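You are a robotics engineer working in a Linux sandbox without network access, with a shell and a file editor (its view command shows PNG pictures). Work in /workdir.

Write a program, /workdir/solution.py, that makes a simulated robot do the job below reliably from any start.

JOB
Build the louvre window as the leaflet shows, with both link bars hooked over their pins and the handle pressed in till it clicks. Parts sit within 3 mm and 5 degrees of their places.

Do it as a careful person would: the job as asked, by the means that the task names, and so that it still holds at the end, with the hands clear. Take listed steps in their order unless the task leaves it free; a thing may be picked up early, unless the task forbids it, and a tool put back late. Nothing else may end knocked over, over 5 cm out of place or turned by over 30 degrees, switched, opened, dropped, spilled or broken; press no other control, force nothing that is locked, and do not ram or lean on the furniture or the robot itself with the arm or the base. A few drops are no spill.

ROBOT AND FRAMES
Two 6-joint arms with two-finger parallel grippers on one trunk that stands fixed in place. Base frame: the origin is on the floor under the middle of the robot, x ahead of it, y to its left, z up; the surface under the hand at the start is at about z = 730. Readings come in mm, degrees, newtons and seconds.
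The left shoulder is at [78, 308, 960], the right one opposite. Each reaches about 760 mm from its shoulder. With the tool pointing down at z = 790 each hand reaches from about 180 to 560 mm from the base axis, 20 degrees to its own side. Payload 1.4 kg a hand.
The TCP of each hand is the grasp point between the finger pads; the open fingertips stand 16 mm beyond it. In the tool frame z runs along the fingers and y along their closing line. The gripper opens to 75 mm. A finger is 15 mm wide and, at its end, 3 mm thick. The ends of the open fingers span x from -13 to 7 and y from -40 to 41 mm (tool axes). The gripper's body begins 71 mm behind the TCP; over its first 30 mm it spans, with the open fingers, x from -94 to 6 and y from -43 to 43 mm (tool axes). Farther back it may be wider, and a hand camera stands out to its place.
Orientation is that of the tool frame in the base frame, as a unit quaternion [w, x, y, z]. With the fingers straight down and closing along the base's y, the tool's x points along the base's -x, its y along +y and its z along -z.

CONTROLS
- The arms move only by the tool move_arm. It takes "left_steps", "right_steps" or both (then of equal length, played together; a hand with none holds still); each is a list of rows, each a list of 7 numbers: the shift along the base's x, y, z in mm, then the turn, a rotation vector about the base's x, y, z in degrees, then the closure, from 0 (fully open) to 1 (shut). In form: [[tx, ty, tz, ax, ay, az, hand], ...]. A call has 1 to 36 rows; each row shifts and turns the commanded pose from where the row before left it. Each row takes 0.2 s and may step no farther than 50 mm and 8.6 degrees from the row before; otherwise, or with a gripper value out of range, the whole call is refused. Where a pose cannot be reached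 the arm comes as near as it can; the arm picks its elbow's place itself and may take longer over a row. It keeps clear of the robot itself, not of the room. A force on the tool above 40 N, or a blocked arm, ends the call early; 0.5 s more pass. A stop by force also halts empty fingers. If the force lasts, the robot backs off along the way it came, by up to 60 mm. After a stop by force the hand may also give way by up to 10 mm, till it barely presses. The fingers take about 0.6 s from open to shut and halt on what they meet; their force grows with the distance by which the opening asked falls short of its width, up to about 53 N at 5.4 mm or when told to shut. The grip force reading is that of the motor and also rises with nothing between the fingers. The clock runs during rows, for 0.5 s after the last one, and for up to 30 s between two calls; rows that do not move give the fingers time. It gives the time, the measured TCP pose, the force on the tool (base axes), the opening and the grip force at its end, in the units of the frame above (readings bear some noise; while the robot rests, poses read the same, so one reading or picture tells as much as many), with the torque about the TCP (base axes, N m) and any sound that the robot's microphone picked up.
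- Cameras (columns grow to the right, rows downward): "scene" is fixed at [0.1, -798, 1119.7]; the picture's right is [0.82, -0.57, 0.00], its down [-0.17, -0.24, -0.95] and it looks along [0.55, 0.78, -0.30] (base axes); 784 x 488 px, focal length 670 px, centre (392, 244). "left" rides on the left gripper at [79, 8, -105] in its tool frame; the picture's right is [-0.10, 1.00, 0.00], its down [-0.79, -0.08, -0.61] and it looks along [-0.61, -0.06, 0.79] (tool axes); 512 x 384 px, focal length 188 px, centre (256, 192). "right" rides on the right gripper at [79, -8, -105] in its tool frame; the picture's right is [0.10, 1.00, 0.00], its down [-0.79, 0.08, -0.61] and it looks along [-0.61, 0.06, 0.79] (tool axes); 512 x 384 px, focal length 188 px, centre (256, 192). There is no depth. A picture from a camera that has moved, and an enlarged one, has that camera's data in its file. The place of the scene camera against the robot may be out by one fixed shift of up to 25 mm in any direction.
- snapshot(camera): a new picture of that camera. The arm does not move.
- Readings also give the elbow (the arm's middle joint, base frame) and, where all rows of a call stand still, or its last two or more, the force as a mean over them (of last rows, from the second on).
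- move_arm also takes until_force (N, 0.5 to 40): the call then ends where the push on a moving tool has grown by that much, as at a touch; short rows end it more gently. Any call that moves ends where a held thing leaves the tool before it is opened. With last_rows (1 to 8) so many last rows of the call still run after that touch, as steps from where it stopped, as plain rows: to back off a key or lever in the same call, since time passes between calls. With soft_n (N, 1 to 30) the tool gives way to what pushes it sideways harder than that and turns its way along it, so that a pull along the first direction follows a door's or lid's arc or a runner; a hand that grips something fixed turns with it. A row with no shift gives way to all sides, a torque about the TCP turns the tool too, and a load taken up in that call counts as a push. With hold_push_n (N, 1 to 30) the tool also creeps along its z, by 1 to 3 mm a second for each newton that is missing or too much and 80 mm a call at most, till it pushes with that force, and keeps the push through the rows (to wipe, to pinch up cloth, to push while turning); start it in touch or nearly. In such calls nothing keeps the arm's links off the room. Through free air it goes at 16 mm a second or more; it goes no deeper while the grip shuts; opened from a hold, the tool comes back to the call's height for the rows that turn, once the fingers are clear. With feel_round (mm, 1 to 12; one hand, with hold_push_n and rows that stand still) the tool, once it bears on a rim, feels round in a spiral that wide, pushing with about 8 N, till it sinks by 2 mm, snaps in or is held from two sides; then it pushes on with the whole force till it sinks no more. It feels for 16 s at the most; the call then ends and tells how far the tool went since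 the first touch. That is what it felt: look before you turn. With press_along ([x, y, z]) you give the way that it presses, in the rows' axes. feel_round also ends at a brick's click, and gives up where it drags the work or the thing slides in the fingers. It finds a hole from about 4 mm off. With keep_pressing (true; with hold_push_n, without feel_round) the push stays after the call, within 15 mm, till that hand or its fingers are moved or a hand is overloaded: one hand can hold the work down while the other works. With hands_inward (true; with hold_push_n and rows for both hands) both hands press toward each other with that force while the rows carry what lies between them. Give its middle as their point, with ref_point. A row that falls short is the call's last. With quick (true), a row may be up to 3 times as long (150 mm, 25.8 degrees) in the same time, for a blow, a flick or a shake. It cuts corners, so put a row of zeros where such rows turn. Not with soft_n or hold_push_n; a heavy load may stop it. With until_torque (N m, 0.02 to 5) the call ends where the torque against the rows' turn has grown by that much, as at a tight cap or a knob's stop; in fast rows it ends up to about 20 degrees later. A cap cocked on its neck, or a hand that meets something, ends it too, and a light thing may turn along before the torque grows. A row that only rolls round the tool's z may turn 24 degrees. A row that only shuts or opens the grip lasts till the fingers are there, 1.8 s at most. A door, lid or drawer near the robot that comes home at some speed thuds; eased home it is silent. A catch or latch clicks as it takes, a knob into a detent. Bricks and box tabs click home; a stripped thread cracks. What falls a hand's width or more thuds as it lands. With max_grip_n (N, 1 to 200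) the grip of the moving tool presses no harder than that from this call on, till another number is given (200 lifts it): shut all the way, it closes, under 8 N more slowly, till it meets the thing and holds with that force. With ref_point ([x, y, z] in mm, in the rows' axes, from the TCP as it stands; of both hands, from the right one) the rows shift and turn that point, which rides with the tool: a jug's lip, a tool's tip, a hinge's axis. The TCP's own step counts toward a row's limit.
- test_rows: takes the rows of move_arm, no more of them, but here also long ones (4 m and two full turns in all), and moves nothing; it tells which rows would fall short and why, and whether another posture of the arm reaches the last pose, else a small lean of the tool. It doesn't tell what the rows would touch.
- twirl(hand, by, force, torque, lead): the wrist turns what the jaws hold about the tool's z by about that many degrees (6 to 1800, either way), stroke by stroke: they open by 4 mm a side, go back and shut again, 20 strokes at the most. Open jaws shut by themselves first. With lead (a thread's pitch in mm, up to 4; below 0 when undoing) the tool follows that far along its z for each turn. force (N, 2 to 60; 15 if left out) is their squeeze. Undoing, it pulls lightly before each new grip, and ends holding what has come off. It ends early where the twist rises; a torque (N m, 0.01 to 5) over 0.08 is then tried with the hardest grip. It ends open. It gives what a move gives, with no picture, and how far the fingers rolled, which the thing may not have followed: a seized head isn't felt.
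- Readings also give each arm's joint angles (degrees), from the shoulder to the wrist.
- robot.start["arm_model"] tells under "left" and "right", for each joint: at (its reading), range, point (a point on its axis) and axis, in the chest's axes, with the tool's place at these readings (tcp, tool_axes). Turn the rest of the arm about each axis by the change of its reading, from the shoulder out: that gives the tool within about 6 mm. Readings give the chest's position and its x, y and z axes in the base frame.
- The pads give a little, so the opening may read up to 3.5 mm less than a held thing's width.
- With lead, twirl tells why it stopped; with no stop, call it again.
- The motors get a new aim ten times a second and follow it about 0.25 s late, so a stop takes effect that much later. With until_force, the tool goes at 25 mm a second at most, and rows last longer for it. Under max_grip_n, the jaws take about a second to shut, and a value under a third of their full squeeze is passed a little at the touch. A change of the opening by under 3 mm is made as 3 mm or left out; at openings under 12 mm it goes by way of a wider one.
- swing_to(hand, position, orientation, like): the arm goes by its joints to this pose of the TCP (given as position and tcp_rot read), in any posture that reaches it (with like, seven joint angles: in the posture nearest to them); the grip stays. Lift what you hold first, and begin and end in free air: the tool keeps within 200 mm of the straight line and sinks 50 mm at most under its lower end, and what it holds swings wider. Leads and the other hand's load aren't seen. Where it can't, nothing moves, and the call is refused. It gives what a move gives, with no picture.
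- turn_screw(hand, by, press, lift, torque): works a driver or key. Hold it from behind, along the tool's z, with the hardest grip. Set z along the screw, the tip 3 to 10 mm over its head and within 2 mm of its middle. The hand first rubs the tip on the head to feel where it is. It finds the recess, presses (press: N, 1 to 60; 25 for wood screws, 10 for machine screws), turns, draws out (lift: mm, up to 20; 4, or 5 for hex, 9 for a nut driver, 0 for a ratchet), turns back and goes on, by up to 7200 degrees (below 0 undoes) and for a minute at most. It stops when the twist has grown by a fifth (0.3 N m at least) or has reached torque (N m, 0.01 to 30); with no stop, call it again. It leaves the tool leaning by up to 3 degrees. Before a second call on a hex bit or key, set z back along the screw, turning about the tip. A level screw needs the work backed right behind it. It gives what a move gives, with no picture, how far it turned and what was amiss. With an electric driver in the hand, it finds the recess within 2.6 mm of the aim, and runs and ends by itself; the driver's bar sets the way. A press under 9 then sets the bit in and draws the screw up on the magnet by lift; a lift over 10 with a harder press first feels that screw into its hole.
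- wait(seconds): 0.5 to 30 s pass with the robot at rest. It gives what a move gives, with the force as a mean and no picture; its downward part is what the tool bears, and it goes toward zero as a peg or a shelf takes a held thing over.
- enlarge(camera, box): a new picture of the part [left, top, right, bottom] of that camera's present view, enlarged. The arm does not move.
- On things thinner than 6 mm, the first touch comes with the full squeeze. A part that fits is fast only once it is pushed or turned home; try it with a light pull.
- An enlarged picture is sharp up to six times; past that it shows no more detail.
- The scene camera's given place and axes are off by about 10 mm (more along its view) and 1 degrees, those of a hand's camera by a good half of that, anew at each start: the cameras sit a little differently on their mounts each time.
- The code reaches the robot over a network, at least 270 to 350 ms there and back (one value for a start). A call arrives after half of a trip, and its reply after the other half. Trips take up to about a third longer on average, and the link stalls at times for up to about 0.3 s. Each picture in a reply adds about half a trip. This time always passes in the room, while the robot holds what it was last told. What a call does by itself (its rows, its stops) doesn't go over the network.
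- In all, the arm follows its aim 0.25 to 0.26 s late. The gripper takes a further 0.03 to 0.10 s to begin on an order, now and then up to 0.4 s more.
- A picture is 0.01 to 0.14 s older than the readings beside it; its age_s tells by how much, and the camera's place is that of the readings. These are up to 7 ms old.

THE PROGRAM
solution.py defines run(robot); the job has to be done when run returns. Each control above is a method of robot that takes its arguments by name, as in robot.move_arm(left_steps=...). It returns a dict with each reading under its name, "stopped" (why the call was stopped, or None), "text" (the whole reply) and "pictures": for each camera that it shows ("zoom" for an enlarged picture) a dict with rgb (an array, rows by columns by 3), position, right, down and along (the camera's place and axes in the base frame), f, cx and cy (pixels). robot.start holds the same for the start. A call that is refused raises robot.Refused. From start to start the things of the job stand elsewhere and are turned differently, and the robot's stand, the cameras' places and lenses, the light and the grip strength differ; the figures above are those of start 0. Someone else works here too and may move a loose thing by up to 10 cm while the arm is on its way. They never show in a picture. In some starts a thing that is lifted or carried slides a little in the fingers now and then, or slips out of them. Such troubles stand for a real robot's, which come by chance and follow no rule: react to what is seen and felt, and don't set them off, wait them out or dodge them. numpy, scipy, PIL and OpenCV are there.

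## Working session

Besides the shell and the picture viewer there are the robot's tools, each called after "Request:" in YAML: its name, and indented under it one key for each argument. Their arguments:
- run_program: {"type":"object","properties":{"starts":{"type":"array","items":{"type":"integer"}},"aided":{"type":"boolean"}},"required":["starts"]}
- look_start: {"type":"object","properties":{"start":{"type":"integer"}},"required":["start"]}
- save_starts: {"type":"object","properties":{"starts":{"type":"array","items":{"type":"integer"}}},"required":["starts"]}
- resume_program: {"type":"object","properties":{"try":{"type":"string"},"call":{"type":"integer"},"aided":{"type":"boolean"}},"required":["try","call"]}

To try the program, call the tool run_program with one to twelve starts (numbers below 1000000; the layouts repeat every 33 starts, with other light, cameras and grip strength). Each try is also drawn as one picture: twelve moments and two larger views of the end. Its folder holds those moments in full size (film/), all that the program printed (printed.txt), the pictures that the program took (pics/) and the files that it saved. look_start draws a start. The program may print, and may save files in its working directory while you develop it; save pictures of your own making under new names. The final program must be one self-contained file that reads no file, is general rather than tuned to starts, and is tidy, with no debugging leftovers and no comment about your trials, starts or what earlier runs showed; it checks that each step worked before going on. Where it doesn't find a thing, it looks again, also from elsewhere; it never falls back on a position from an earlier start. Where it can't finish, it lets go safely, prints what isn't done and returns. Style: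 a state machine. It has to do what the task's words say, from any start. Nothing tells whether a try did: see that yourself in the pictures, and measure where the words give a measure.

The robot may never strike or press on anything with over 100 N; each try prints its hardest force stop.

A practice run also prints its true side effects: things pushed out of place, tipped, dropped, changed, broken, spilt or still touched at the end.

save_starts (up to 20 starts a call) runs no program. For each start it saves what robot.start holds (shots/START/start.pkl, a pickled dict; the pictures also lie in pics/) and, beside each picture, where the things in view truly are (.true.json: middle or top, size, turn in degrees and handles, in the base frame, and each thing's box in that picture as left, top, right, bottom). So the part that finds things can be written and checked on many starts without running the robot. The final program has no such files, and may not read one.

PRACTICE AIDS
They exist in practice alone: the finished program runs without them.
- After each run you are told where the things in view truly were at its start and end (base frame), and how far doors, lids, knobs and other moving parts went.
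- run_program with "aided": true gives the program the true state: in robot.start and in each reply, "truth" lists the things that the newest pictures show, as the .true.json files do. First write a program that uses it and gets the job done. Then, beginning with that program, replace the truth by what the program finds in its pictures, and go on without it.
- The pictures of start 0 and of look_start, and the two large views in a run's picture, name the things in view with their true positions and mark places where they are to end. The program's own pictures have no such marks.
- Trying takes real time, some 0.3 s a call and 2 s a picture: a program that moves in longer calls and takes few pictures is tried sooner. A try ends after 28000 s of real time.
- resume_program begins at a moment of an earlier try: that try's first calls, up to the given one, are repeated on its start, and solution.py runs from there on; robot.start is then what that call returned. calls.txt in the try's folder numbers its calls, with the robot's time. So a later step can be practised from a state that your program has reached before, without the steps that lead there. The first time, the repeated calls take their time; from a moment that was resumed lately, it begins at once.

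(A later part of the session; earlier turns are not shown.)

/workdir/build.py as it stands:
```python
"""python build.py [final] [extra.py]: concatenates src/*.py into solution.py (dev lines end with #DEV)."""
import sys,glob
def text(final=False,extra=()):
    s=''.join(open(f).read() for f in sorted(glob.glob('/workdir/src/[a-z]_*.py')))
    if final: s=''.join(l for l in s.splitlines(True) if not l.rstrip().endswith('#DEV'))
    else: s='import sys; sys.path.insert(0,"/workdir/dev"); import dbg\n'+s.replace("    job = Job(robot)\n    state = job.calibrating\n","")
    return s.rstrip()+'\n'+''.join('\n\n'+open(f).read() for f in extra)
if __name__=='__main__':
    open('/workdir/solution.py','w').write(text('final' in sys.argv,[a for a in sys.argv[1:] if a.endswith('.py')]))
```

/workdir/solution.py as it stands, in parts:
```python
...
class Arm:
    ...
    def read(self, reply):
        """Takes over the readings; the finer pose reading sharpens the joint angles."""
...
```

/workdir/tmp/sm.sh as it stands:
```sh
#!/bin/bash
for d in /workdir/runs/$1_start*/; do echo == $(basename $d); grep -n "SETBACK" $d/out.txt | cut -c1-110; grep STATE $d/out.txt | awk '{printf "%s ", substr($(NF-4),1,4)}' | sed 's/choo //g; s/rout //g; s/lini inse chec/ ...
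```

```bash
cd /workdir && cat dev/dbg.py; python build.py final && python -m pyflakes solution.py 2>&1 | head; grep -n "dbg\|\.score\|view\.n\b\|T_read\|\.cov\|\.chi" solution.py; awk 'length>130' solution.py | wc -l; awk 'length>120' solution.py | wc -l; wc solution.py
```

```text
import numpy as np, cv2, pickle, sys, os, time
def draw(view,outlines=(),scale=2,gam=0.7,mask=False,text=None):
    im=(255*(view.rgb/255.)**gam).astype('uint8')
    if mask: im[view.blocked<9999]=(im[view.blocked<9999]*.6+[90,0,0]).astype('uint8')
    im=cv2.resize(im,None,fx=scale,fy=scale,interpolation=cv2.INTER_CUBIC)
    for o in outlines:
        if o.view is not view: continue
        good=np.exp(-o.offset**2/(0.8**2+(0.5*o.scale)**2))*np.minimum(2*o.strength,1)>.4 if hasattr(o,'offset') else np.ones(len(o.pixels),bool)
        for p,g in zip((o.pixels+.5)*scale-.5,good): cv2.circle(im,tuple(int(round(a*16)) for a in p),int(8+4*scale),(0,255,0) if g else (255,0,255),-1,cv2.LINE_AA,4)
    if text: cv2.putText(im,text,(4,14),0,.45,(255,255,0),1,cv2.LINE_AA)
    return im
def show(ims,cols,path='/workdir/tmp/s1.png'):
    H=max(i.shape[0] for i in ims);W=max(i.shape[1] for i in ims); S=np.zeros((H*((len(ims)+cols-1)//cols),W*cols,3),'uint8')
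    for k,i in enumerate(ims): S[(k//cols)*H:(k//cols)*H+i.shape[0],(k%cols)*W:(k%cols)*W+i.shape[1]]=i
    cv2.imwrite(path,S[...,::-1])
VIEWS=[]; T0=time.time(); LIVE=False
def begin(robot):
    global LIVE; LIVE=True
    np.set_printoptions(suppress=True,linewidth=220,precision=1)
    sys.stdout=open('out.txt','w',buffering=1)
def log(*a):
    print('[%4d]'%(time.time()-T0),*a)
def seen(view):
    view.n=len(VIEWS); view.T_read=view.T.copy(); view.truth=TRUTH; VIEWS.append(view)
def moved(body,plans,done):
    if LIVE:
        for arm,rows in plans.items():
            g=arm.fk(rows[-1]); log('   move',arm.side,len(rows),'to',g[:3,3],'err',arm.tool[:3,3]-g[:3,3],'dq',arm.q-rows[-1],'F',arm.force,'w',arm.opening,'' if done else 'STOPPED')
def save(name,obj):
    import __main__,types
    class P(pickle.Pickler):
        def persistent_id(s,o):
            if type(o).__name__=='Robot' or type(o).__name__=='Mock': return ('robot',)
            if type(o).__name__=='Kind': return ('g',[k for k,v in G.items() if v is o][0])
            if isinstance(o,type) and o.__name__ in G and G[o.__name__] is o: return ('g',o.__name__)
            if type(o).__name__=='Shape':
                for k,v in G.items():
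                    if v is o: return ('g',k)
            return None
    P(open(name,'wb')).dump(obj)
def load(name,G_,robot=None):
    class U(pickle.Unpickler):
        def persistent_load(s,p): return robot if p[0]=='robot' else G_.get(p[1])
    return U(open(name,'rb')).load()
G={}
CALLS=0; TRUTH=[]; FITS=0
def called(method,reply):
    global CALLS,TRUTH; CALLS+=1
    if reply.get('truth') and reply.get('pictures'): TRUTH=reply['truth']
    t=reply.get('text','')
    if LIVE: open('replies.txt','a').write('== %d %s %s\n%s\n'%(CALLS,method,[k for k in reply if not k.startswith(('left_','right_'))],t))
    for l in t.splitlines():
        if LIVE and any(w in l for w in('heard','stopped','left the','slip')): log('   HEARD',CALLS,l[:230])
def start(robot,G_):
    global G,CALLS; G=G_; begin(robot); os.makedirs('st',exist_ok=True); os.makedirs('fit',exist_ok=True)
    if 'scene' not in (robot.start.get('pictures') or {}):
        name=open('/workdir/tmp/resume.txt').read().split()
        job,state,CALLS=load(name[0],G,robot); log('resumed',name,state,CALLS)
        for arm in job.arms: arm.read(robot.start); vars(arm).setdefault('lead',np.zeros(6)); vars(arm).setdefault('trail',__import__('collections').deque(maxlen=16))
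        for k,v in dict(detours=0,plan=None,spots=[],surveyed=True,clicks=0).items(): vars(job).setdefault(k,v)
        job.frame.merit=1.
        if len(name)>2: exec(' '.join(name[2:]),G,dict(job=job))
        return job,getattr(job,name[1] if len(name)>1 else state)
    job=G['Job'](robot); return job,job.calibrating
def state(job,state):
    log('STATE',state.__name__,'call',CALLS,'step',12-len(job.steps))
    w=job.wide_views; job.wide_views=[]; job.calibration.cov=None
    save('st/%03d_%s.pkl'%(CALLS,state.__name__),(job,state.__name__,CALLS)); job.wide_views=w
NAME={'CLIP':'slat clip','SLAT':'glass slat','BAR':'link bar','HANDLE':'louvre handle'}
def fit(tag,outlines,item,before,frame=None,wholes=()):
    global FITS; FITS+=1
    if not LIVE: return
    sh,ln=G['support'](outlines,item if hasattr(item,'shape') else None); extra=''; views=list({id(o.view):o.view for o in outlines}.values())
    if item is None:
        for k,v in enumerate(views): cv2.imwrite('fit/%03d_%d.jpg'%(FITS,k),draw(v,outlines,1.5,text='%d %s'%(FITS,tag))[...,::-1])
        return log('FIT',FITS,tag)
    c=G['shift'](*item.shape.centre) if hasattr(item,'shape') else np.eye(4)
    if hasattr(item,'shape'):
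        n=[v for k,v in NAME.items() if G[k] is item.shape][0]; T=[t for v in views for t in v.truth if t['name']==n]
        if T:
            t=min(T,key=lambda t:np.linalg.norm(item.centre-t['centre'])); e=item.centre-t['centre']; extra='| err %s'%e
            F=[t for v in views for t in v.truth if t['name']=='louvre frame']
            if frame and F:
                Ft=G['shift'](*F[0]['centre'][:2],730)@G['turn']('z',F[0]['yaw'])
                extra='| in frame %s true %s tilt %s yaw %s'%(G['put'](G['inv'](frame.T),item.centre),G['put'](G['inv'](Ft),np.array(t['centre'],float)),t['tilt'],(t['yaw']-F[0]['yaw']+180)%360-180)
    log('FIT',FITS,tag,'%.2f %d'%(sh,ln),G['gap'](item.T@c,before@c),extra)
    for k,v in enumerate(views): cv2.imwrite('fit/%03d_%d.jpg'%(FITS,k),draw(v,outlines,1.5,text='%d %s %s'%(FITS,tag,v.arm.side))[...,::-1])
    for v in views: v.masks={}
    save('fit/%03d.pkl'%FITS,(tag,views,item,before,frame))
    if wholes: save('fit/%03d_w.pkl'%FITS,wholes)

def setback():
    import traceback
    e=sys.exc_info()[1]
    log('SETBACK',e if isinstance(e,G['Setback']) else 'EXCEPTION '+traceback.format_exc())
python3.13: No module named pyflakes
2
30
  2502  16590 132203 solution.py
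```

```bash
cd /workdir && ls runs/030_start71 | head -30; ls tmp/*.py tmp/*.sh | tr '\n' ' '; cat runs/030_start71/printed.txt | head; head -5 runs/030_start71/calls.txt | cut -c1-300; tail -3 runs/030_start71/calls.txt | cut -c1-300; du -sh runs; df -h /workdir | tail -1
```

```text
calls.txt
film
film.png
fit
out.txt
pics
printed.txt
replies.txt
solution.py
st
tmp/_all.py tmp/barflow.py tmp/bench.py tmp/c1.py tmp/c2.py tmp/chk.py tmp/col.py tmp/d1.py tmp/d2.py tmp/d3.py tmp/d4.py tmp/dyn.py tmp/dyn2.py tmp/dyn3.py tmp/dyn4.py tmp/e1.py tmp/e2.py tmp/ed.py tmp/ex.py tmp/ex2.py tmp/f1.py tmp/f2.py tmp/f3.py tmp/f4.py tmp/f5.py tmp/f6.py tmp/fr.py tmp/g1.py tmp/ge.py tmp/ho.py tmp/j1.py tmp/k.py tmp/k1.py tmp/kk.py tmp/l1.py tmp/lg.sh tmp/m1.py tmp/map.py tmp/mk.py tmp/mk2.py tmp/mockrun.py tmp/old_sweep.py tmp/or49.py tmp/pk.py tmp/pk2.py tmp/pk3.py tmp/pl.py tmp/reach.py tmp/rf.py tmp/rf3.py tmp/rg.py tmp/rg.sh tmp/rp1.py tmp/rp2.py tmp/rp3.py tmp/rt.py tmp/sheet.py tmp/showlog.py tmp/sm.sh tmp/sv.py tmp/sv2.py tmp/t.py tmp/t1.py tmp/t16.py tmp/t16b.py tmp/t16c.py tmp/t16d.py tmp/t2.py tmp/t3.py tmp/t37.py tmp/tab.py tmp/tm.py tmp/truth.py tmp/u1.py tmp/u10.py tmp/u11.py tmp/u12.py tmp/u13.py tmp/u14.py tmp/u2.py tmp/u3.py tmp/u4.py tmp/u5.py tmp/u6.py tmp/u7.py tmp/u8.py tmp/u9.py tmp/v1.py tmp/v2.py tmp/v3.py tmp/v4.py tmp/v5.py tmp/wt.py 1 3.8 s move_arm
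2 4.1 s snapshot
3 4.7 s snapshot
4 12.3 s move_arm
5 12.7 s snapshot
495 1118.3 s enlarge
496 1121.9 s move_arm
497 1125.9 s move_arm
13G	runs
/dev/vda        252G   15G   67G  19% /
```

```bash
cd /workdir && cat > tmp/unused.py <<'E'
import ast,re,sys,collections
s=open('/workdir/solution.py').read(); t=ast.parse(s)
words=collections.Counter(re.findall(r'[A-Za-z_]\w*',s))
for n in ast.walk(t):
    if isinstance(n,(ast.FunctionDef,ast.ClassDef)) and words[n.name]<2: print('def',n.name)
    if isinstance(n,ast.Name) and isinstance(n.ctx,ast.Store) and words[n.id]<2: print('name',n.id,n.lineno)
    if isinstance(n,ast.Attribute) and isinstance(n.ctx,ast.Store) and len(re.findall(r'\.'+n.attr+r'\b',s))<2: print('attr',n.attr,n.lineno)
    if isinstance(n,(ast.Import,ast.ImportFrom)):
        for a in n.names:
            if words[a.name]<2: print('imp',a.name)
for f in ast.walk(t):
    if isinstance(f,ast.FunctionDef):
        loads={n.id for n in ast.walk(f) if isinstance(n,ast.Name) and isinstance(n.ctx,ast.Load)}
        st={n.id for n in ast.walk(f) if isinstance(n,ast.Name) and isinstance(n.ctx,ast.Store)}|{a.arg for a in f.args.args}
        u=st-loads-{'_','self'}
        if u: print(f.name,u)
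for i,l in enumerate(s.splitlines(),1):
    if len(l)>120: print(i,len(l),l.strip()[:70])
E
python tmp/unused.py
```

```text
imp numpy
207 124 """For each direction: points spread over the edges seen from there, t
223 121 """A shape at a pose. A part notes how well it was seen, its failed pi
327 121 return Shape([block((-108, 108), (-2, 2), (NOTCH_TOP, 24)), *teeth], 4
378 128 + [beads((-84, y, -68), (-10, y, -68), 20) for y in (-24, 0, 24)] + [(
546 121 room = np.minimum(room, (norm(balls[..., :3] - a - share[..., None] * 
615 127 grey = np.minimum((0.5 + 2 * np.maximum(0.45 - light, 0) - warmth) / 0
624 126 return expit((cv2.morphologyEx(blue, cv2.MORPH_TOPHAT, np.ones((size, 
1152 121 nodes, more = np.vstack([nodes, more[self.room(arm, more, others, open
1196 124 """Plays the arms' motor aims, a row for each, led by what the held pa
1275 125 """An arm that ends far from its goal in free air has met something, o
1371 121 cameras = heading(-directions, np.c_[np.cos(roll), np.sin(roll), 0 * r
1382 121 for k in batch[self.room(arm, q[batch], np.vstack(others)) > 20] if le
1552 127 - 2 * np.minimum(cdist(q, earlier).min(1), 85) * bool(self.frame))
1616 129 known = [thing for thing in self.solids() if thing.shape.colour in (sh
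1622 123 strays = search(rest, shape, seeds, [10, 10, 8, 20, 20, 20], widths, l
1763 121 return (np.hypot(hand_field()[cells[..., 0], cells[..., 1], cells[...,
1775 132 SLATS = Kind("slat", SLAT, [turn("z", a) @ shift(0, 0, 50) @ turn("x",
1780 127 Pinch((44, 0, 18), "y", 4, ABOVE, 6, 0), Pinch((32, 0, 18), "y", 4, AB
1832 126 values = {arm: np.minimum(values[arm], HANDOVER_COST + kind.costs + (k
1853 132 others = np.min([np.full(len(best), 30)] + [thing.clearance(balls, 4).
1892 129 costs[near] += 25 * (6 - self.apart(carry(tools[near], hand_balls(kind
1896 127 """Paths along which a part can be dragged, and what each costs till t
1915 129 tools = heading(fingers, self.random.normal(size=(count, 3)), balls[:,
1919 124 able = able[np.minimum(self.clearance(hand, [part, *self.loose(CLIP)],
1924 125 some, able = np.argsort(efforts)[(600 * self.random.random(count) ** 3
1930 121 if min(self.clearance(hand, [part, *self.loose(CLIP)]).min() - 2, arm.
1944 121 costs = self.strain(arm, q) + 4 * heights + np.where((hand[..., 2] - h
2137 124 q = self.vantage(self.other(arm), points, (220, 400), lambda ways, _: 
2154 128 [view], shape, seeds, np.diag(IN_AIR) @ np.kron(np.eye(2), axes.T), (3
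2300 123 """Whether a part's middle is near its place; the clips hide the ends 
```

```bash
cd /workdir && python build.py && head -2 solution.py | cut -c1-100
```

```text
import sys; sys.path.insert(0,"/workdir/dev"); import dbg
"""Builds the louvre window: six clips, three slats, two link bars and the handle, in the leaflet's 
```

Request:
run_program:
  starts: [58,112,109,98,93,125,148,114]
  aided: true

```text
start 58: the program ran to its end; ended at 1167 s after 536 calls; force stops 0; side effects: none; picture: runs/031_start58/film.png
truly, at the start (base frame, mm): louvre frame middle [453.0, 150.0, 761.0], turned -87.0 degrees; glass slat middle [512.0, 450.0, 786.0], turned 0.0 degrees; glass slat middle [512.0, 395.0, 786.0], turned 0.0 degrees; glass slat middle [512.0, 340.0, 786.0], turned 0.0 degrees; slat clip middle [337.0, -174.0, 738.0], turned -103.0 degrees; slat clip middle [726.0, -98.0, 738.0], turned -98.0 degrees; slat clip middle [341.0, -307.0, 738.0], turned -117.0 degrees; slat clip middle [715.0, -187.0, 738.0], turned -87.0 degrees; slat clip middle [632.0, -318.0, 738.0], turned 149.0 degrees; slat clip middle [326.0, -115.0, 738.0], turned 77.0 degrees; link bar middle [512.0, -197.0, 748.0], turned -90.0 degrees; link bar middle [512.0, -237.0, 748.0], turned -90.0 degrees; louvre handle middle [604.0, -107.0, 776.0], turned 90.0 degrees; blue mailer left front ear middle [324.0, -463.0, 731.0], turned to -0.0 degrees (shut 90.0, open 0.0); blue mailer front wall middle [323.0, -580.0, 731.0], turned to 0.0 degrees (shut 90.0, open 0.0); blue mailer left outer wall middle [407.0, -456.0, 731.0], turned to -0.0 degrees (shut 90.0, open 0.0)
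truly, at the end (base frame, mm): louvre frame middle [453.0, 150.0, 761.0], turned -87.0 degrees; glass slat middle [365.0, 145.0, 789.0], turned -87.0 degrees; glass slat middle [541.0, 153.0, 789.0], turned -88.0 degrees; glass slat middle [453.0, 149.0, 789.0], turned -87.0 degrees; slat clip middle [449.0, 256.0, 780.0], turned 93.0 degrees; slat clip middle [370.0, 39.0, 780.0], turned -87.0 degrees; slat clip middle [537.0, 260.0, 780.0], turned 93.0 degrees; slat clip middle [458.0, 43.0, 780.0], turned -87.0 degrees; slat clip middle [546.0, 47.0, 780.0], turned -87.0 degrees; slat clip middle [361.0, 252.0, 780.0], turned 93.0 degrees; link bar middle [458.0, 34.0, 809.0], turned -87.0 degrees; link bar middle [449.0, 265.0, 809.0], turned 92.0 degrees; louvre handle middle [416.0, 9.0, 815.0], turned 143.0 degrees; blue mailer left front ear middle [324.0, -463.0, 731.0], turned to -0.0 degrees (shut 90.0, open 0.0); blue mailer left inner wall middle [407.0, -395.0, 731.0], turned to 0.0 degrees (shut 90.0, open 0.0); blue mailer left wall top middle [407.0, -425.0, 731.0], turned to 0.0 degrees (shut 90.0, open 0.0)
truly, parts that move: blue mailer left front ear turns from 90 (shut) to 0 (open) degrees: -0 at the start, -0 to -0 on the way, -0 at the end; blue mailer front wall turns from 90 (shut) to 0 (open) degrees: 0 at the start, 0 to 0 on the way, 0 at the end; blue mailer left outer wall turns from 90 (shut) to 0 (open) degrees: -0 at the start, -0 to -0 on the way, -0 at the end; blue mailer left inner wall turns from 90 (shut) to 0 (open) degrees: 0 at the start, 0 to 0 on the way, 0 at the end; blue mailer left wall top turns from 90 (shut) to 0 (open) degrees: 0 at the start, 0 to 0 on the way, 0 at the end; blue mailer left back ear turns from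 90 (shut) to 0 (open) degrees: 0 at the start, 0 to 0 on the way, 0 at the end; blue mailer left lid wing turns from 90 (shut) to 0 (open) degrees: 0 at the start, 0 to 0 on the way, 0 at the end; blue mailer lid turns from 90 (shut) to 0 (open) degrees: -0 at the start, -0 to -0 on the way, -0 at the end

start 112: the program ran to its end; ended at 1070 s after 483 calls; force stops 0; side effects: none; picture: runs/031_start112/film.png
truly, at the start (base frame, mm): louvre frame middle [315.0, -50.0, 761.0], turned -90.0 degrees; glass slat middle [362.0, 250.0, 786.0], turned 0.0 degrees; glass slat middle [362.0, 195.0, 786.0], turned 0.0 degrees; glass slat middle [362.0, 140.0, 786.0], turned 0.0 degrees; slat clip middle [197.0, -243.0, 738.0], turned -90.0 degrees; slat clip middle [401.0, -372.0, 745.0], turned 94.0 degrees; slat clip middle [467.0, -537.0, 738.0], turned -134.0 degrees; slat clip middle [236.0, -533.0, 746.0], turned 63.0 degrees; slat clip middle [599.0, -310.0, 738.0], turned -148.0 degrees; slat clip middle [522.0, -421.0, 738.0], turned 37.0 degrees; link bar middle [362.0, -398.0, 748.0], turned -90.0 degrees; link bar middle [362.0, -437.0, 748.0], turned -90.0 degrees; louvre handle middle [454.0, -307.0, 776.0], turned 90.0 degrees; blue mailer left inner wall middle [257.0, -595.0, 732.0], turned to 0.0 degrees (shut 90.0, open 0.0); blue mailer left wall top middle [257.0, -626.0, 731.0], turned to 0.0 degrees (shut 90.0, open 0.0); louvre leaflet middle [624.0, 34.0, 863.0], turned -90.0 degrees
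truly, at the end (base frame, mm): louvre frame middle [315.0, -50.0, 761.0], turned -90.0 degrees; glass slat middle [315.0, -51.0, 789.0], turned -91.0 degrees; glass slat middle [228.0, -50.0, 789.0], turned -90.0 degrees; glass slat middle [404.0, -50.0, 789.0], turned -90.0 degrees; slat clip middle [227.0, -157.0, 780.0], turned -90.0 degrees; slat clip middle [403.0, -157.0, 780.0], turned -90.0 degrees; slat clip middle [404.0, 56.0, 780.0], turned 90.0 degrees; slat clip middle [316.0, 56.0, 780.0], turned 90.0 degrees; slat clip middle [314.0, -157.0, 780.0], turned -90.0 degrees; link bar middle [315.0, -166.0, 809.0], turned -90.0 degrees; link bar middle [316.0, 64.0, 809.0], turned -90.0 degrees; louvre handle middle [271.0, -189.0, 815.0], turned 40.0 degrees; blue mailer left inner wall middle [257.0, -595.0, 732.0], turned to 0.0 degrees (shut 90.0, open 0.0); blue mailer left wall top middle [257.0, -626.0, 731.0], turned to 0.0 degrees (shut 90.0, open 0.0); blue mailer left outer wall middle [257.0, -657.0, 731.0], turned to 0.0 degrees (shut 90.0, open 0.0); blue mailer left back ear middle [340.0, -663.0, 731.0], turned to 0.0 degrees (shut 90.0, open 0.0)
truly, parts that move: blue mailer left inner wall turns from 90 (shut) to 0 (open) degrees: 0 at the start, 0 to 0 on the way, 0 at the end; blue mailer left wall top turns from 90 (shut) to 0 (open) degrees: 0 at the start, 0 to 0 on the way, 0 at the end; blue mailer left outer wall turns from 90 (shut) to 0 (open) degrees: 0 at the start, 0 to 0 on the way, 0 at the end; blue mailer left lid wing turns from 90 (shut) to 0 (open) degrees: 0 at the start, 0 to 0 on the way, 0 at the end; blue mailer left back ear turns from 90 (shut) to 0 (open) degrees: 0 at the start, 0 to 0 on the way, 0 at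 the end

start 109: the program ran to its end; ended at 1040 s after 481 calls; force stops 0; side effects: none; picture: runs/031_start109/film.png
truly, at the start (base frame, mm): louvre frame middle [360.0, -4.0, 761.0], turned -8.0 degrees; glass slat middle [412.0, 300.0, 786.0], turned 0.0 degrees; glass slat middle [412.0, 245.0, 786.0], turned 0.0 degrees; glass slat middle [412.0, 190.0, 786.0], turned 0.0 degrees; slat clip middle [269.0, -411.0, 738.0], turned 2.0 degrees; slat clip middle [477.0, -453.0, 738.0], turned 89.0 degrees; slat clip middle [555.0, -269.0, 738.0], turned 10.0 degrees; slat clip middle [620.0, -356.0, 738.0], turned 11.0 degrees; slat clip middle [259.0, -280.0, 738.0], turned 66.0 degrees; slat clip middle [457.0, -189.0, 778.0], turned 92.0 degrees; link bar middle [412.0, -347.0, 748.0], turned -90.0 degrees; link bar middle [412.0, -387.0, 748.0], turned -90.0 degrees; louvre handle middle [504.0, -257.0, 776.0], turned 90.0 degrees; blue mailer left inner wall middle [307.0, -545.0, 731.0], turned to 0.0 degrees (shut 90.0, open 0.0); blue mailer left front ear middle [224.0, -613.0, 731.0], turned to -0.0 degrees (shut 90.0, open 0.0); blue mailer left wall top middle [307.0, -576.0, 731.0], turned to 0.0 degrees (shut 90.0, open 0.0)
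truly, at the end (base frame, mm): louvre frame middle [360.0, -4.0, 761.0], turned -8.0 degrees; glass slat middle [349.0, -91.0, 789.0], turned -8.0 degrees; glass slat middle [372.0, 83.0, 789.0], turned -8.0 degrees; glass slat middle [361.0, -4.0, 789.0], turned -8.0 degrees; slat clip middle [266.0, 97.0, 780.0], turned 172.0 degrees; slat clip middle [255.0, 10.0, 780.0], turned 172.0 degrees; slat clip middle [478.0, 69.0, 780.0], turned -8.0 degrees; slat clip middle [243.0, -77.0, 780.0], turned 172.0 degrees; slat clip middle [466.0, -18.0, 780.0], turned -7.0 degrees; slat clip middle [454.0, -105.0, 780.0], turned -8.0 degrees; link bar middle [247.0, 11.0, 809.0], turned -8.0 degrees; link bar middle [475.0, -20.0, 809.0], turned -8.0 degrees; louvre handle middle [492.0, -66.0, 815.0], turned 122.0 degrees; blue mailer left inner wall middle [307.0, -545.0, 731.0], turned to 0.0 degrees (shut 90.0, open 0.0); blue mailer left wall top middle [307.0, -576.0, 731.0], turned to 0.0 degrees (shut 90.0, open 0.0); blue mailer left outer wall middle [307.0, -606.0, 731.0], turned to -0.0 degrees (shut 90.0, open 0.0)
truly, parts that move: blue mailer left inner wall turns from 90 (shut) to 0 (open) degrees: 0 at the start, 0 to 0 on the way, 0 at the end; blue mailer left front ear turns from 90 (shut) to 0 (open) degrees: -0 at the start, -0 to -0 on the way, -0 at the end; blue mailer left wall top turns from 90 (shut) to 0 (open) degrees: 0 at the start, 0 to 0 on the way, 0 at the end; blue mailer left outer wall turns from 90 (shut) to 0 (open) degrees: -0 at the start, -0 to -0 on the way, -0 at the end; blue mailer left lid wing turns from 90 (shut) to 0 (open) degrees: 0 at the start, 0 to 0 on the way, 0 at the end; blue mailer left back ear turns from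 90 (shut) to 0 (open) degrees: 0 at the start, 0 to 0 on the way, 0 at the end

start 98: the program ran to its end; ended at 1392 s after 602 calls; force stops 0; side effects: none; picture: runs/031_start98/film.png
truly, at the start (base frame, mm): louvre frame middle [479.0, -64.0, 761.0], turned -88.0 degrees; glass slat middle [512.0, 250.0, 786.0], turned 0.0 degrees; glass slat middle [512.0, 195.0, 786.0], turned 0.0 degrees; glass slat middle [512.0, 140.0, 786.0], turned 0.0 degrees; slat clip middle [487.0, -296.0, 781.0], turned 142.0 degrees; slat clip middle [553.0, -518.0, 738.0], turned 34.0 degrees; slat clip middle [645.0, -275.0, 741.0], turned 161.0 degrees; slat clip middle [522.0, -294.0, 752.0], turned -87.0 degrees; slat clip middle [342.0, -320.0, 738.0], turned -141.0 degrees; slat clip middle [641.0, -364.0, 741.0], turned 88.0 degrees; link bar middle [512.0, -397.0, 748.0], turned -90.0 degrees; link bar middle [512.0, -437.0, 748.0], turned -90.0 degrees; louvre handle middle [604.0, -307.0, 776.0], turned 90.0 degrees; blue mailer left front ear middle [324.0, -663.0, 731.0], turned to -0.0 degrees (shut 90.0, open 0.0); blue mailer left inner wall middle [407.0, -595.0, 731.0], turned to 0.0 degrees (shut 90.0, open 0.0); blue mailer left wall top middle [407.0, -626.0, 731.0], turned to 0.0 degrees (shut 90.0, open 0.0)
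truly, at the end (base frame, mm): louvre frame middle [479.0, -64.0, 761.0], turned -88.0 degrees; glass slat middle [480.0, -64.0, 789.0], turned -88.0 degrees; glass slat middle [392.0, -68.0, 789.0], turned -88.0 degrees; glass slat middle [567.0, -62.0, 789.0], turned 92.0 degrees; slat clip middle [475.0, 42.0, 780.0], turned 92.0 degrees; slat clip middle [563.0, 45.0, 780.0], turned 92.0 degrees; slat clip middle [395.0, -174.0, 780.0], turned -88.0 degrees; slat clip middle [387.0, 39.0, 780.0], turned 92.0 degrees; slat clip middle [483.0, -171.0, 780.0], turned -88.0 degrees; slat clip middle [571.0, -168.0, 780.0], turned -87.0 degrees; link bar middle [475.0, 50.0, 809.0], turned -88.0 degrees; link bar middle [483.0, -180.0, 809.0], turned -88.0 degrees; louvre handle middle [440.0, -205.0, 815.0], turned 122.0 degrees; green plug middle [330.0, 579.0, 738.0], turned 0.0 degrees; blue mailer left inner wall middle [407.0, -595.0, 731.0], turned to 0.0 degrees (shut 90.0, open 0.0); blue mailer left wall top middle [407.0, -626.0, 731.0], turned to 0.0 degrees (shut 90.0, open 0.0)
truly, parts that move: blue mailer left front ear turns from 90 (shut) to 0 (open) degrees: -0 at the start, -0 to -0 on the way, -0 at the end; blue mailer left inner wall turns from 90 (shut) to 0 (open) degrees: 0 at the start, 0 to 0 on the way, 0 at the end; blue mailer left wall top turns from 90 (shut) to 0 (open) degrees: 0 at the start, 0 to 0 on the way, 0 at the end; blue mailer left lid wing turns from 90 (shut) to 0 (open) degrees: 0 at the start, 0 to 0 on the way, 0 at the end; blue mailer left back ear turns from 90 (shut) to 0 (open) degrees: 0 at the start, 0 to 0 on the way, 0 at the end; blue mailer left outer wall turns from 90 (shut) to 0 (open) degrees: -0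 at the start, -0 to -0 on the way, -0 at the end

start 93: the program ran to its end; ended at 1053 s after 485 calls; force stops 0; side effects: none; picture: runs/031_start93/film.png
truly, at the start (base frame, mm): louvre frame middle [398.0, 164.0, 761.0], turned 93.0 degrees; glass slat middle [412.0, 450.0, 786.0], turned 0.0 degrees; glass slat middle [412.0, 395.0, 786.0], turned 0.0 degrees; glass slat middle [412.0, 340.0, 786.0], turned 0.0 degrees; slat clip middle [629.0, -172.0, 738.0], turned -136.0 degrees; slat clip middle [472.0, -184.0, 773.0], turned -74.0 degrees; slat clip middle [232.0, -198.0, 738.0], turned 96.0 degrees; slat clip middle [493.0, -335.0, 738.0], turned -25.0 degrees; slat clip middle [304.0, -311.0, 738.0], turned -86.0 degrees; slat clip middle [245.0, -86.0, 738.0], turned 154.0 degrees; link bar middle [412.0, -198.0, 748.0], turned -90.0 degrees; link bar middle [412.0, -237.0, 748.0], turned -90.0 degrees; louvre handle middle [504.0, -107.0, 776.0], turned 90.0 degrees; blue mailer left wall top middle [307.0, -426.0, 731.0], turned to 0.0 degrees (shut 90.0, open 0.0); blue mailer left outer wall middle [307.0, -456.0, 731.0], turned to -0.0 degrees (shut 90.0, open 0.0); blue mailer left inner wall middle [307.0, -395.0, 731.0], turned to 0.0 degrees (shut 90.0, open 0.0)
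truly, at the end (base frame, mm): louvre frame middle [398.0, 164.0, 761.0], turned 93.0 degrees; glass slat middle [485.0, 169.0, 789.0], turned 93.0 degrees; glass slat middle [397.0, 165.0, 789.0], turned -87.0 degrees; glass slat middle [309.0, 160.0, 789.0], turned -87.0 degrees; slat clip middle [480.0, 275.0, 780.0], turned 93.0 degrees; slat clip middle [315.0, 54.0, 780.0], turned -87.0 degrees; slat clip middle [392.0, 271.0, 780.0], turned 93.0 degrees; slat clip middle [403.0, 58.0, 780.0], turned -87.0 degrees; slat clip middle [304.0, 266.0, 780.0], turned 93.0 degrees; link bar middle [403.0, 50.0, 809.0], turned -87.0 degrees; link bar middle [391.0, 280.0, 809.0], turned 93.0 degrees; louvre handle middle [435.0, 305.0, 815.0], turned 128.0 degrees; blue mailer left inner wall middle [307.0, -395.0, 731.0], turned to 0.0 degrees (shut 90.0, open 0.0); blue mailer left wall top middle [307.0, -426.0, 731.0], turned to 0.0 degrees (shut 90.0, open 0.0); blue mailer left outer wall middle [307.0, -456.0, 731.0], turned to -0.0 degrees (shut 90.0, open 0.0); blue mailer left front ear middle [224.0, -463.0, 731.0], turned to -0.0 degrees (shut 90.0, open 0.0)
truly, parts that move: blue mailer left wall top turns from 90 (shut) to 0 (open) degrees: 0 at the start, 0 to 0 on the way, 0 at the end; blue mailer left outer wall turns from 90 (shut) to 0 (open) degrees: -0 at the start, -0 to -0 on the way, -0 at the end; blue mailer left inner wall turns from 90 (shut) to 0 (open) degrees: 0 at the start, 0 to 0 on the way, 0 at the end; blue mailer left back ear turns from 90 (shut) to 0 (open) degrees: 0 at the start, 0 to 0 on the way, 0 at the end; blue mailer left lid wing turns from 90 (shut) to 0 (open) degrees: 0 at the start, 0 to 0 on the way, 0 at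 the end; blue mailer left front ear turns from 90 (shut) to 0 (open) degrees: -0 at the start, -0 to -0 on the way, -0 at the end; blue mailer tuck flap turns from 90 (shut) to 0 (open) degrees: -0 at the start, -0 to -0 on the way, -0 at the end

start 125: the program ran to its end; ended at 1139 s after 531 calls; force stops 0; side effects: none; picture: runs/031_start125/film.png
truly, at the start (base frame, mm): louvre frame middle [476.0, 38.0, 761.0], turned -92.0 degrees; glass slat middle [512.0, 350.0, 786.0], turned 0.0 degrees; glass slat middle [512.0, 295.0, 786.0], turned 0.0 degrees; glass slat middle [512.0, 240.0, 786.0], turned 0.0 degrees; slat clip middle [371.0, -181.0, 738.0], turned 152.0 degrees; slat clip middle [482.0, -168.0, 781.0], turned 90.0 degrees; slat clip middle [344.0, -267.0, 738.0], turned -110.0 degrees; slat clip middle [524.0, -421.0, 738.0], turned -61.0 degrees; slat clip middle [734.0, -223.0, 738.0], turned -75.0 degrees; slat clip middle [606.0, -241.0, 752.0], turned -143.0 degrees; link bar middle [512.0, -297.0, 748.0], turned -90.0 degrees; link bar middle [512.0, -337.0, 748.0], turned -90.0 degrees; louvre handle middle [604.0, -207.0, 776.0], turned 90.0 degrees; blue mailer left front ear middle [324.0, -563.0, 731.0], turned to -0.0 degrees (shut 90.0, open 0.0); blue mailer left inner wall middle [407.0, -495.0, 731.0], turned to 0.0 degrees (shut 90.0, open 0.0); blue mailer left wall top middle [407.0, -526.0, 731.0], turned to 0.0 degrees (shut 90.0, open 0.0)
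truly, at the end (base frame, mm): louvre frame middle [476.0, 38.0, 761.0], turned -92.0 degrees; glass slat middle [388.0, 41.0, 789.0], turned -91.0 degrees; glass slat middle [476.0, 38.0, 789.0], turned -91.0 degrees; glass slat middle [564.0, 36.0, 789.0], turned -92.0 degrees; slat clip middle [561.0, -71.0, 780.0], turned -92.0 degrees; slat clip middle [473.0, -68.0, 780.0], turned -92.0 degrees; slat clip middle [479.0, 145.0, 780.0], turned 88.0 degrees; slat clip middle [385.0, -66.0, 780.0], turned -92.0 degrees; slat clip middle [390.0, 147.0, 780.0], turned 88.0 degrees; link bar middle [473.0, -77.0, 809.0], turned -92.0 degrees; link bar middle [479.0, 153.0, 809.0], turned -91.0 degrees; louvre handle middle [428.0, -99.0, 815.0], turned 98.0 degrees; blue mailer left inner wall middle [407.0, -495.0, 731.0], turned to 0.0 degrees (shut 90.0, open 0.0); blue mailer left front ear middle [324.0, -563.0, 731.0], turned to -0.0 degrees (shut 90.0, open 0.0); blue mailer left wall top middle [407.0, -526.0, 731.0], turned to 0.0 degrees (shut 90.0, open 0.0); blue mailer left outer wall middle [407.0, -556.0, 731.0], turned to -0.0 degrees (shut 90.0, open 0.0)
truly, parts that move: blue mailer left front ear turns from 90 (shut) to 0 (open) degrees: -0 at the start, -0 to -0 on the way, -0 at the end; blue mailer left inner wall turns from 90 (shut) to 0 (open) degrees: 0 at the start, 0 to 0 on the way, 0 at the end; blue mailer left wall top turns from 90 (shut) to 0 (open) degrees: 0 at the start, 0 to 0 on the way, 0 at the end; blue mailer left outer wall turns from 90 (shut) to 0 (open) degrees: -0 at the start, -0 to -0 on the way, -0 at the end; blue mailer left back ear turns from 90 (shut) to 0 (open) degrees: 0 at the start, 0 to 0 on the way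, 0 at the end; blue mailer left lid wing turns from 90 (shut) to 0 (open) degrees: 0 at the start, 0 to 0 on the way, 0 at the end

start 148: the program ran to its end; ended at 1048 s after 493 calls; force stops 0; side effects: none; picture: runs/031_start148/film.png
truly, at the start (base frame, mm): louvre frame middle [447.0, 109.0, 761.0], turned 179.0 degrees; glass slat middle [462.0, 400.0, 786.0], turned 0.0 degrees; glass slat middle [462.0, 345.0, 786.0], turned 0.0 degrees; glass slat middle [462.0, 290.0, 786.0], turned 0.0 degrees; slat clip middle [297.0, -133.0, 738.0], turned -99.0 degrees; slat clip middle [445.0, -401.0, 738.0], turned -2.0 degrees; slat clip middle [331.0, -219.0, 740.0], turned 165.0 degrees; slat clip middle [551.0, -90.0, 740.0], turned -74.0 degrees; slat clip middle [544.0, -358.0, 738.0], turned 102.0 degrees; slat clip middle [304.0, -86.0, 738.0], turned 86.0 degrees; link bar middle [462.0, -247.0, 748.0], turned -90.0 degrees; link bar middle [462.0, -287.0, 748.0], turned -90.0 degrees; louvre handle middle [554.0, -157.0, 776.0], turned 90.0 degrees; green plug middle [280.0, 729.0, 738.0], turned 0.0 degrees; blue mailer left inner wall middle [357.0, -445.0, 731.0], turned to 0.0 degrees (shut 90.0, open 0.0); blue mailer left wall top middle [357.0, -476.0, 731.0], turned to 0.0 degrees (shut 90.0, open 0.0)
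truly, at the end (base frame, mm): louvre frame middle [447.0, 109.0, 761.0], turned 179.0 degrees; glass slat middle [449.0, 198.0, 789.0], turned -1.0 degrees; glass slat middle [448.0, 109.0, 789.0], turned -1.0 degrees; glass slat middle [445.0, 21.0, 789.0], turned -1.0 degrees; slat clip middle [340.0, 111.0, 780.0], turned 179.0 degrees; slat clip middle [552.0, 19.0, 780.0], turned -1.0 degrees; slat clip middle [555.0, 195.0, 780.0], turned -1.0 degrees; slat clip middle [339.0, 23.0, 780.0], turned 179.0 degrees; slat clip middle [554.0, 107.0, 780.0], turned -1.0 degrees; slat clip middle [342.0, 199.0, 780.0], turned 179.0 degrees; link bar middle [562.0, 107.0, 809.0], turned -1.0 degrees; link bar middle [332.0, 111.0, 809.0], turned -1.0 degrees; louvre handle middle [309.0, 156.0, 815.0], turned 149.0 degrees; blue mailer left inner wall middle [357.0, -445.0, 731.0], turned to 0.0 degrees (shut 90.0, open 0.0); blue mailer left wall top middle [357.0, -476.0, 731.0], turned to 0.0 degrees (shut 90.0, open 0.0); blue mailer left front ear middle [274.0, -513.0, 731.0], turned to -0.0 degrees (shut 90.0, open 0.0)
truly, parts that move: blue mailer left inner wall turns from 90 (shut) to 0 (open) degrees: 0 at the start, 0 to 0 on the way, 0 at the end; blue mailer left wall top turns from 90 (shut) to 0 (open) degrees: 0 at the start, 0 to 0 on the way, 0 at the end; blue mailer left front ear turns from 90 (shut) to 0 (open) degrees: -0 at the start, -0 to -0 on the way, -0 at the end; blue mailer left outer wall turns from 90 (shut) to 0 (open) degrees: -0 at the start, -0 to -0 on the way, -0 at the end; blue mailer left lid wing turns from 90 (shut) to 0 (open) degrees: 0 at the start, 0 to 0 on the way, 0 at the end; blue mailer left back ear turns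 from 90 (shut) to 0 (open) degrees: 0 at the start, 0 to 0 on the way, 0 at the end

start 114: the program ran to its end; ended at 1202 s after 533 calls; force stops 0; side effects: none; picture: runs/031_start114/film.png
truly, at the start (base frame, mm): louvre frame middle [379.0, 97.0, 761.0], turned -89.0 degrees; glass slat middle [412.0, 400.0, 786.0], turned 0.0 degrees; glass slat middle [412.0, 345.0, 786.0], turned 0.0 degrees; glass slat middle [412.0, 290.0, 786.0], turned 0.0 degrees; slat clip middle [461.0, -123.0, 781.0], turned -116.0 degrees; slat clip middle [455.0, -375.0, 738.0], turned 95.0 degrees; slat clip middle [224.0, -129.0, 738.0], turned 97.0 degrees; slat clip middle [545.0, -123.0, 738.0], turned -152.0 degrees; slat clip middle [506.0, -197.0, 744.0], turned -77.0 degrees; slat clip middle [401.0, -151.0, 781.0], turned 123.0 degrees; link bar middle [412.0, -247.0, 748.0], turned -90.0 degrees; link bar middle [412.0, -287.0, 748.0], turned -90.0 degrees; louvre handle middle [504.0, -157.0, 776.0], turned 90.0 degrees; blue mailer left inner wall middle [307.0, -445.0, 731.0], turned to 0.0 degrees (shut 90.0, open 0.0); blue mailer left wall top middle [307.0, -476.0, 731.0], turned to 0.0 degrees (shut 90.0, open 0.0); blue mailer left outer wall middle [307.0, -506.0, 731.0], turned to -0.0 degrees (shut 90.0, open 0.0)
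truly, at the end (base frame, mm): louvre frame middle [379.0, 97.0, 761.0], turned -89.0 degrees; glass slat middle [291.0, 94.0, 789.0], turned -88.0 degrees; glass slat middle [379.0, 97.0, 789.0], turned -89.0 degrees; glass slat middle [466.0, 99.0, 789.0], turned -88.0 degrees; slat clip middle [469.0, -8.0, 780.0], turned -89.0 degrees; slat clip middle [464.0, 206.0, 780.0], turned 91.0 degrees; slat clip middle [376.0, 204.0, 780.0], turned 91.0 degrees; slat clip middle [293.0, -12.0, 780.0], turned -88.0 degrees; slat clip middle [382.0, -10.0, 780.0], turned -89.0 degrees; slat clip middle [288.0, 201.0, 780.0], turned 91.0 degrees; link bar middle [382.0, -19.0, 809.0], turned -88.0 degrees; link bar middle [375.0, 212.0, 809.0], turned 91.0 degrees; louvre handle middle [338.0, -43.0, 815.0], turned 141.0 degrees; blue mailer left inner wall middle [307.0, -445.0, 731.0], turned to 0.0 degrees (shut 90.0, open 0.0); blue mailer left wall top middle [307.0, -476.0, 731.0], turned to 0.0 degrees (shut 90.0, open 0.0); blue mailer left outer wall middle [307.0, -506.0, 731.0], turned to -0.0 degrees (shut 90.0, open 0.0)
truly, parts that move: blue mailer left inner wall turns from 90 (shut) to 0 (open) degrees: 0 at the start, 0 to 0 on the way, 0 at the end; blue mailer left wall top turns from 90 (shut) to 0 (open) degrees: 0 at the start, 0 to 0 on the way, 0 at the end; blue mailer left outer wall turns from 90 (shut) to 0 (open) degrees: -0 at the start, -0 to -0 on the way, -0 at the end; blue mailer left front ear turns from 90 (shut) to 0 (open) degrees: -0 at the start, -0 to -0 on the way, -0 at the end; blue mailer left back ear turns from 90 (shut) to 0 (open) degrees: 0 at the start, 0 to 0 on the way, 0 at the end; blue mailer left lid wing turns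 from 90 (shut) to 0 (open) degrees: 0 at the start, 0 to 0 on the way, 0 at the end; blue mailer tuck flap turns from 90 (shut) to 0 (open) degrees: -0 at the start, -0 to -0 on the way, -0 at the end; blue mailer front wall turns from 90 (shut) to 0 (open) degrees: 0 at the start, 0 to 0 on the way, 0 at the end
```

```bash
cd /workdir; tmp/sm.sh 031 2>&1 | cut -c1-700
```

```text
== 031_start109
86:[ 424] SETBACK the clip is not where it was
437:[2000] SETBACK the part has slipped out
cali surv sear pick reco pick pass OK noti pick pass OK noti sear pick pass OK noti pick pass OK noti pick pass pass OK noti sear pick OK noti pick reco pick OK noti pick OK noti sear pick OK noti pick OK noti pick OK noti pick OK noti park 
[3083]    move right 12 to [ 280.3 -383.
== 031_start112
140:[ 572] SETBACK the part has slipped out
cali surv pick pass OK noti pick pass reco pick pass OK noti pick pass OK noti pick pass pass OK noti sear pick pass OK noti drag sear pick pass OK noti pick OK noti pick OK noti pick OK noti pick OK noti pick OK noti pick OK noti park 
[3038]    move right 11 to [ 284.7 -381.
== 031_start114
205:[ 862] SETBACK the fingers did not close on the part as they should
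380:[1604] SETBACK the clip is not where it was
404:[1709] SETBACK something is in the right hand's way
cali surv pick pass OK noti sear pick pass OK noti drag pick reco sear sear pick OK noti pick OK noti pick pass OK noti pick reco sear pick reco sear sear pick pass OK noti pick OK noti pick OK noti pick OK noti pick pass pass pass OK noti pick OK noti pick OK noti park 
[3189]    move right 12 to [ 293.7 -383.
== 031_start125
323:[1497] SETBACK the clip does not go in
cali surv pick pass OK noti pick pass OK noti pick pass OK noti pick pass lini inse reco exam OK noti sear pick OK noti drag sear pick pass OK noti pick OK noti pick OK noti pick OK noti pick OK noti pick OK noti pick OK noti park 
[3241]    move right 10 to [ 286.4 -386.
== 031_start148
232:[1056] SETBACK the clip is not where it was
cali surv pick pass OK noti pick pass OK noti pick pass OK noti pick reco pick pass OK noti pick pass OK noti sear drag sear pick pass OK noti pick OK noti pick OK noti pick OK noti pick pass OK noti pick OK noti pick OK noti park 
[3089]    move right 18 to [ 300.2 -383.
== 031_start58
439:[1994] SETBACK something is in the left hand's way
618:[2723] SETBACK the part is caught
cali surv pick pass OK noti pick pass OK noti pick pass OK noti pick pass OK noti drag sear pick pass OK noti drag sear pick pass lini inse reco exam OK noti pick OK noti pick OK noti pick OK noti pick reco relo pick pass OK noti sear pick OK noti pick OK noti park 
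[3192]    move right 13 to [ 291.1 -384.
== 031_start93
129:[ 582] SETBACK the clip can't be made out in the hand
cali surv pick OK noti pick pass reco exam pass OK noti pick pass OK noti pick pass OK noti pick pass OK noti drag sear pick pass OK noti pick OK noti pick OK noti pick OK noti pick OK noti pick pass pass pass OK noti pick OK noti park 
[3052]    move right 23 to [ 301.3 -385.
== 031_start98
cali surv pick pass OK noti sear pick OK noti pick pass OK noti pick pass pass OK noti sear pick pass OK noti sear sear drag sear drag sear drag sear sear drag sear sear sear sear drag sear drag sear pick pass OK noti pick OK noti pick OK noti pick OK noti pick OK noti pick OK noti pick OK noti park 
[3668]    move right 10 to [ 305.4 -384.
```

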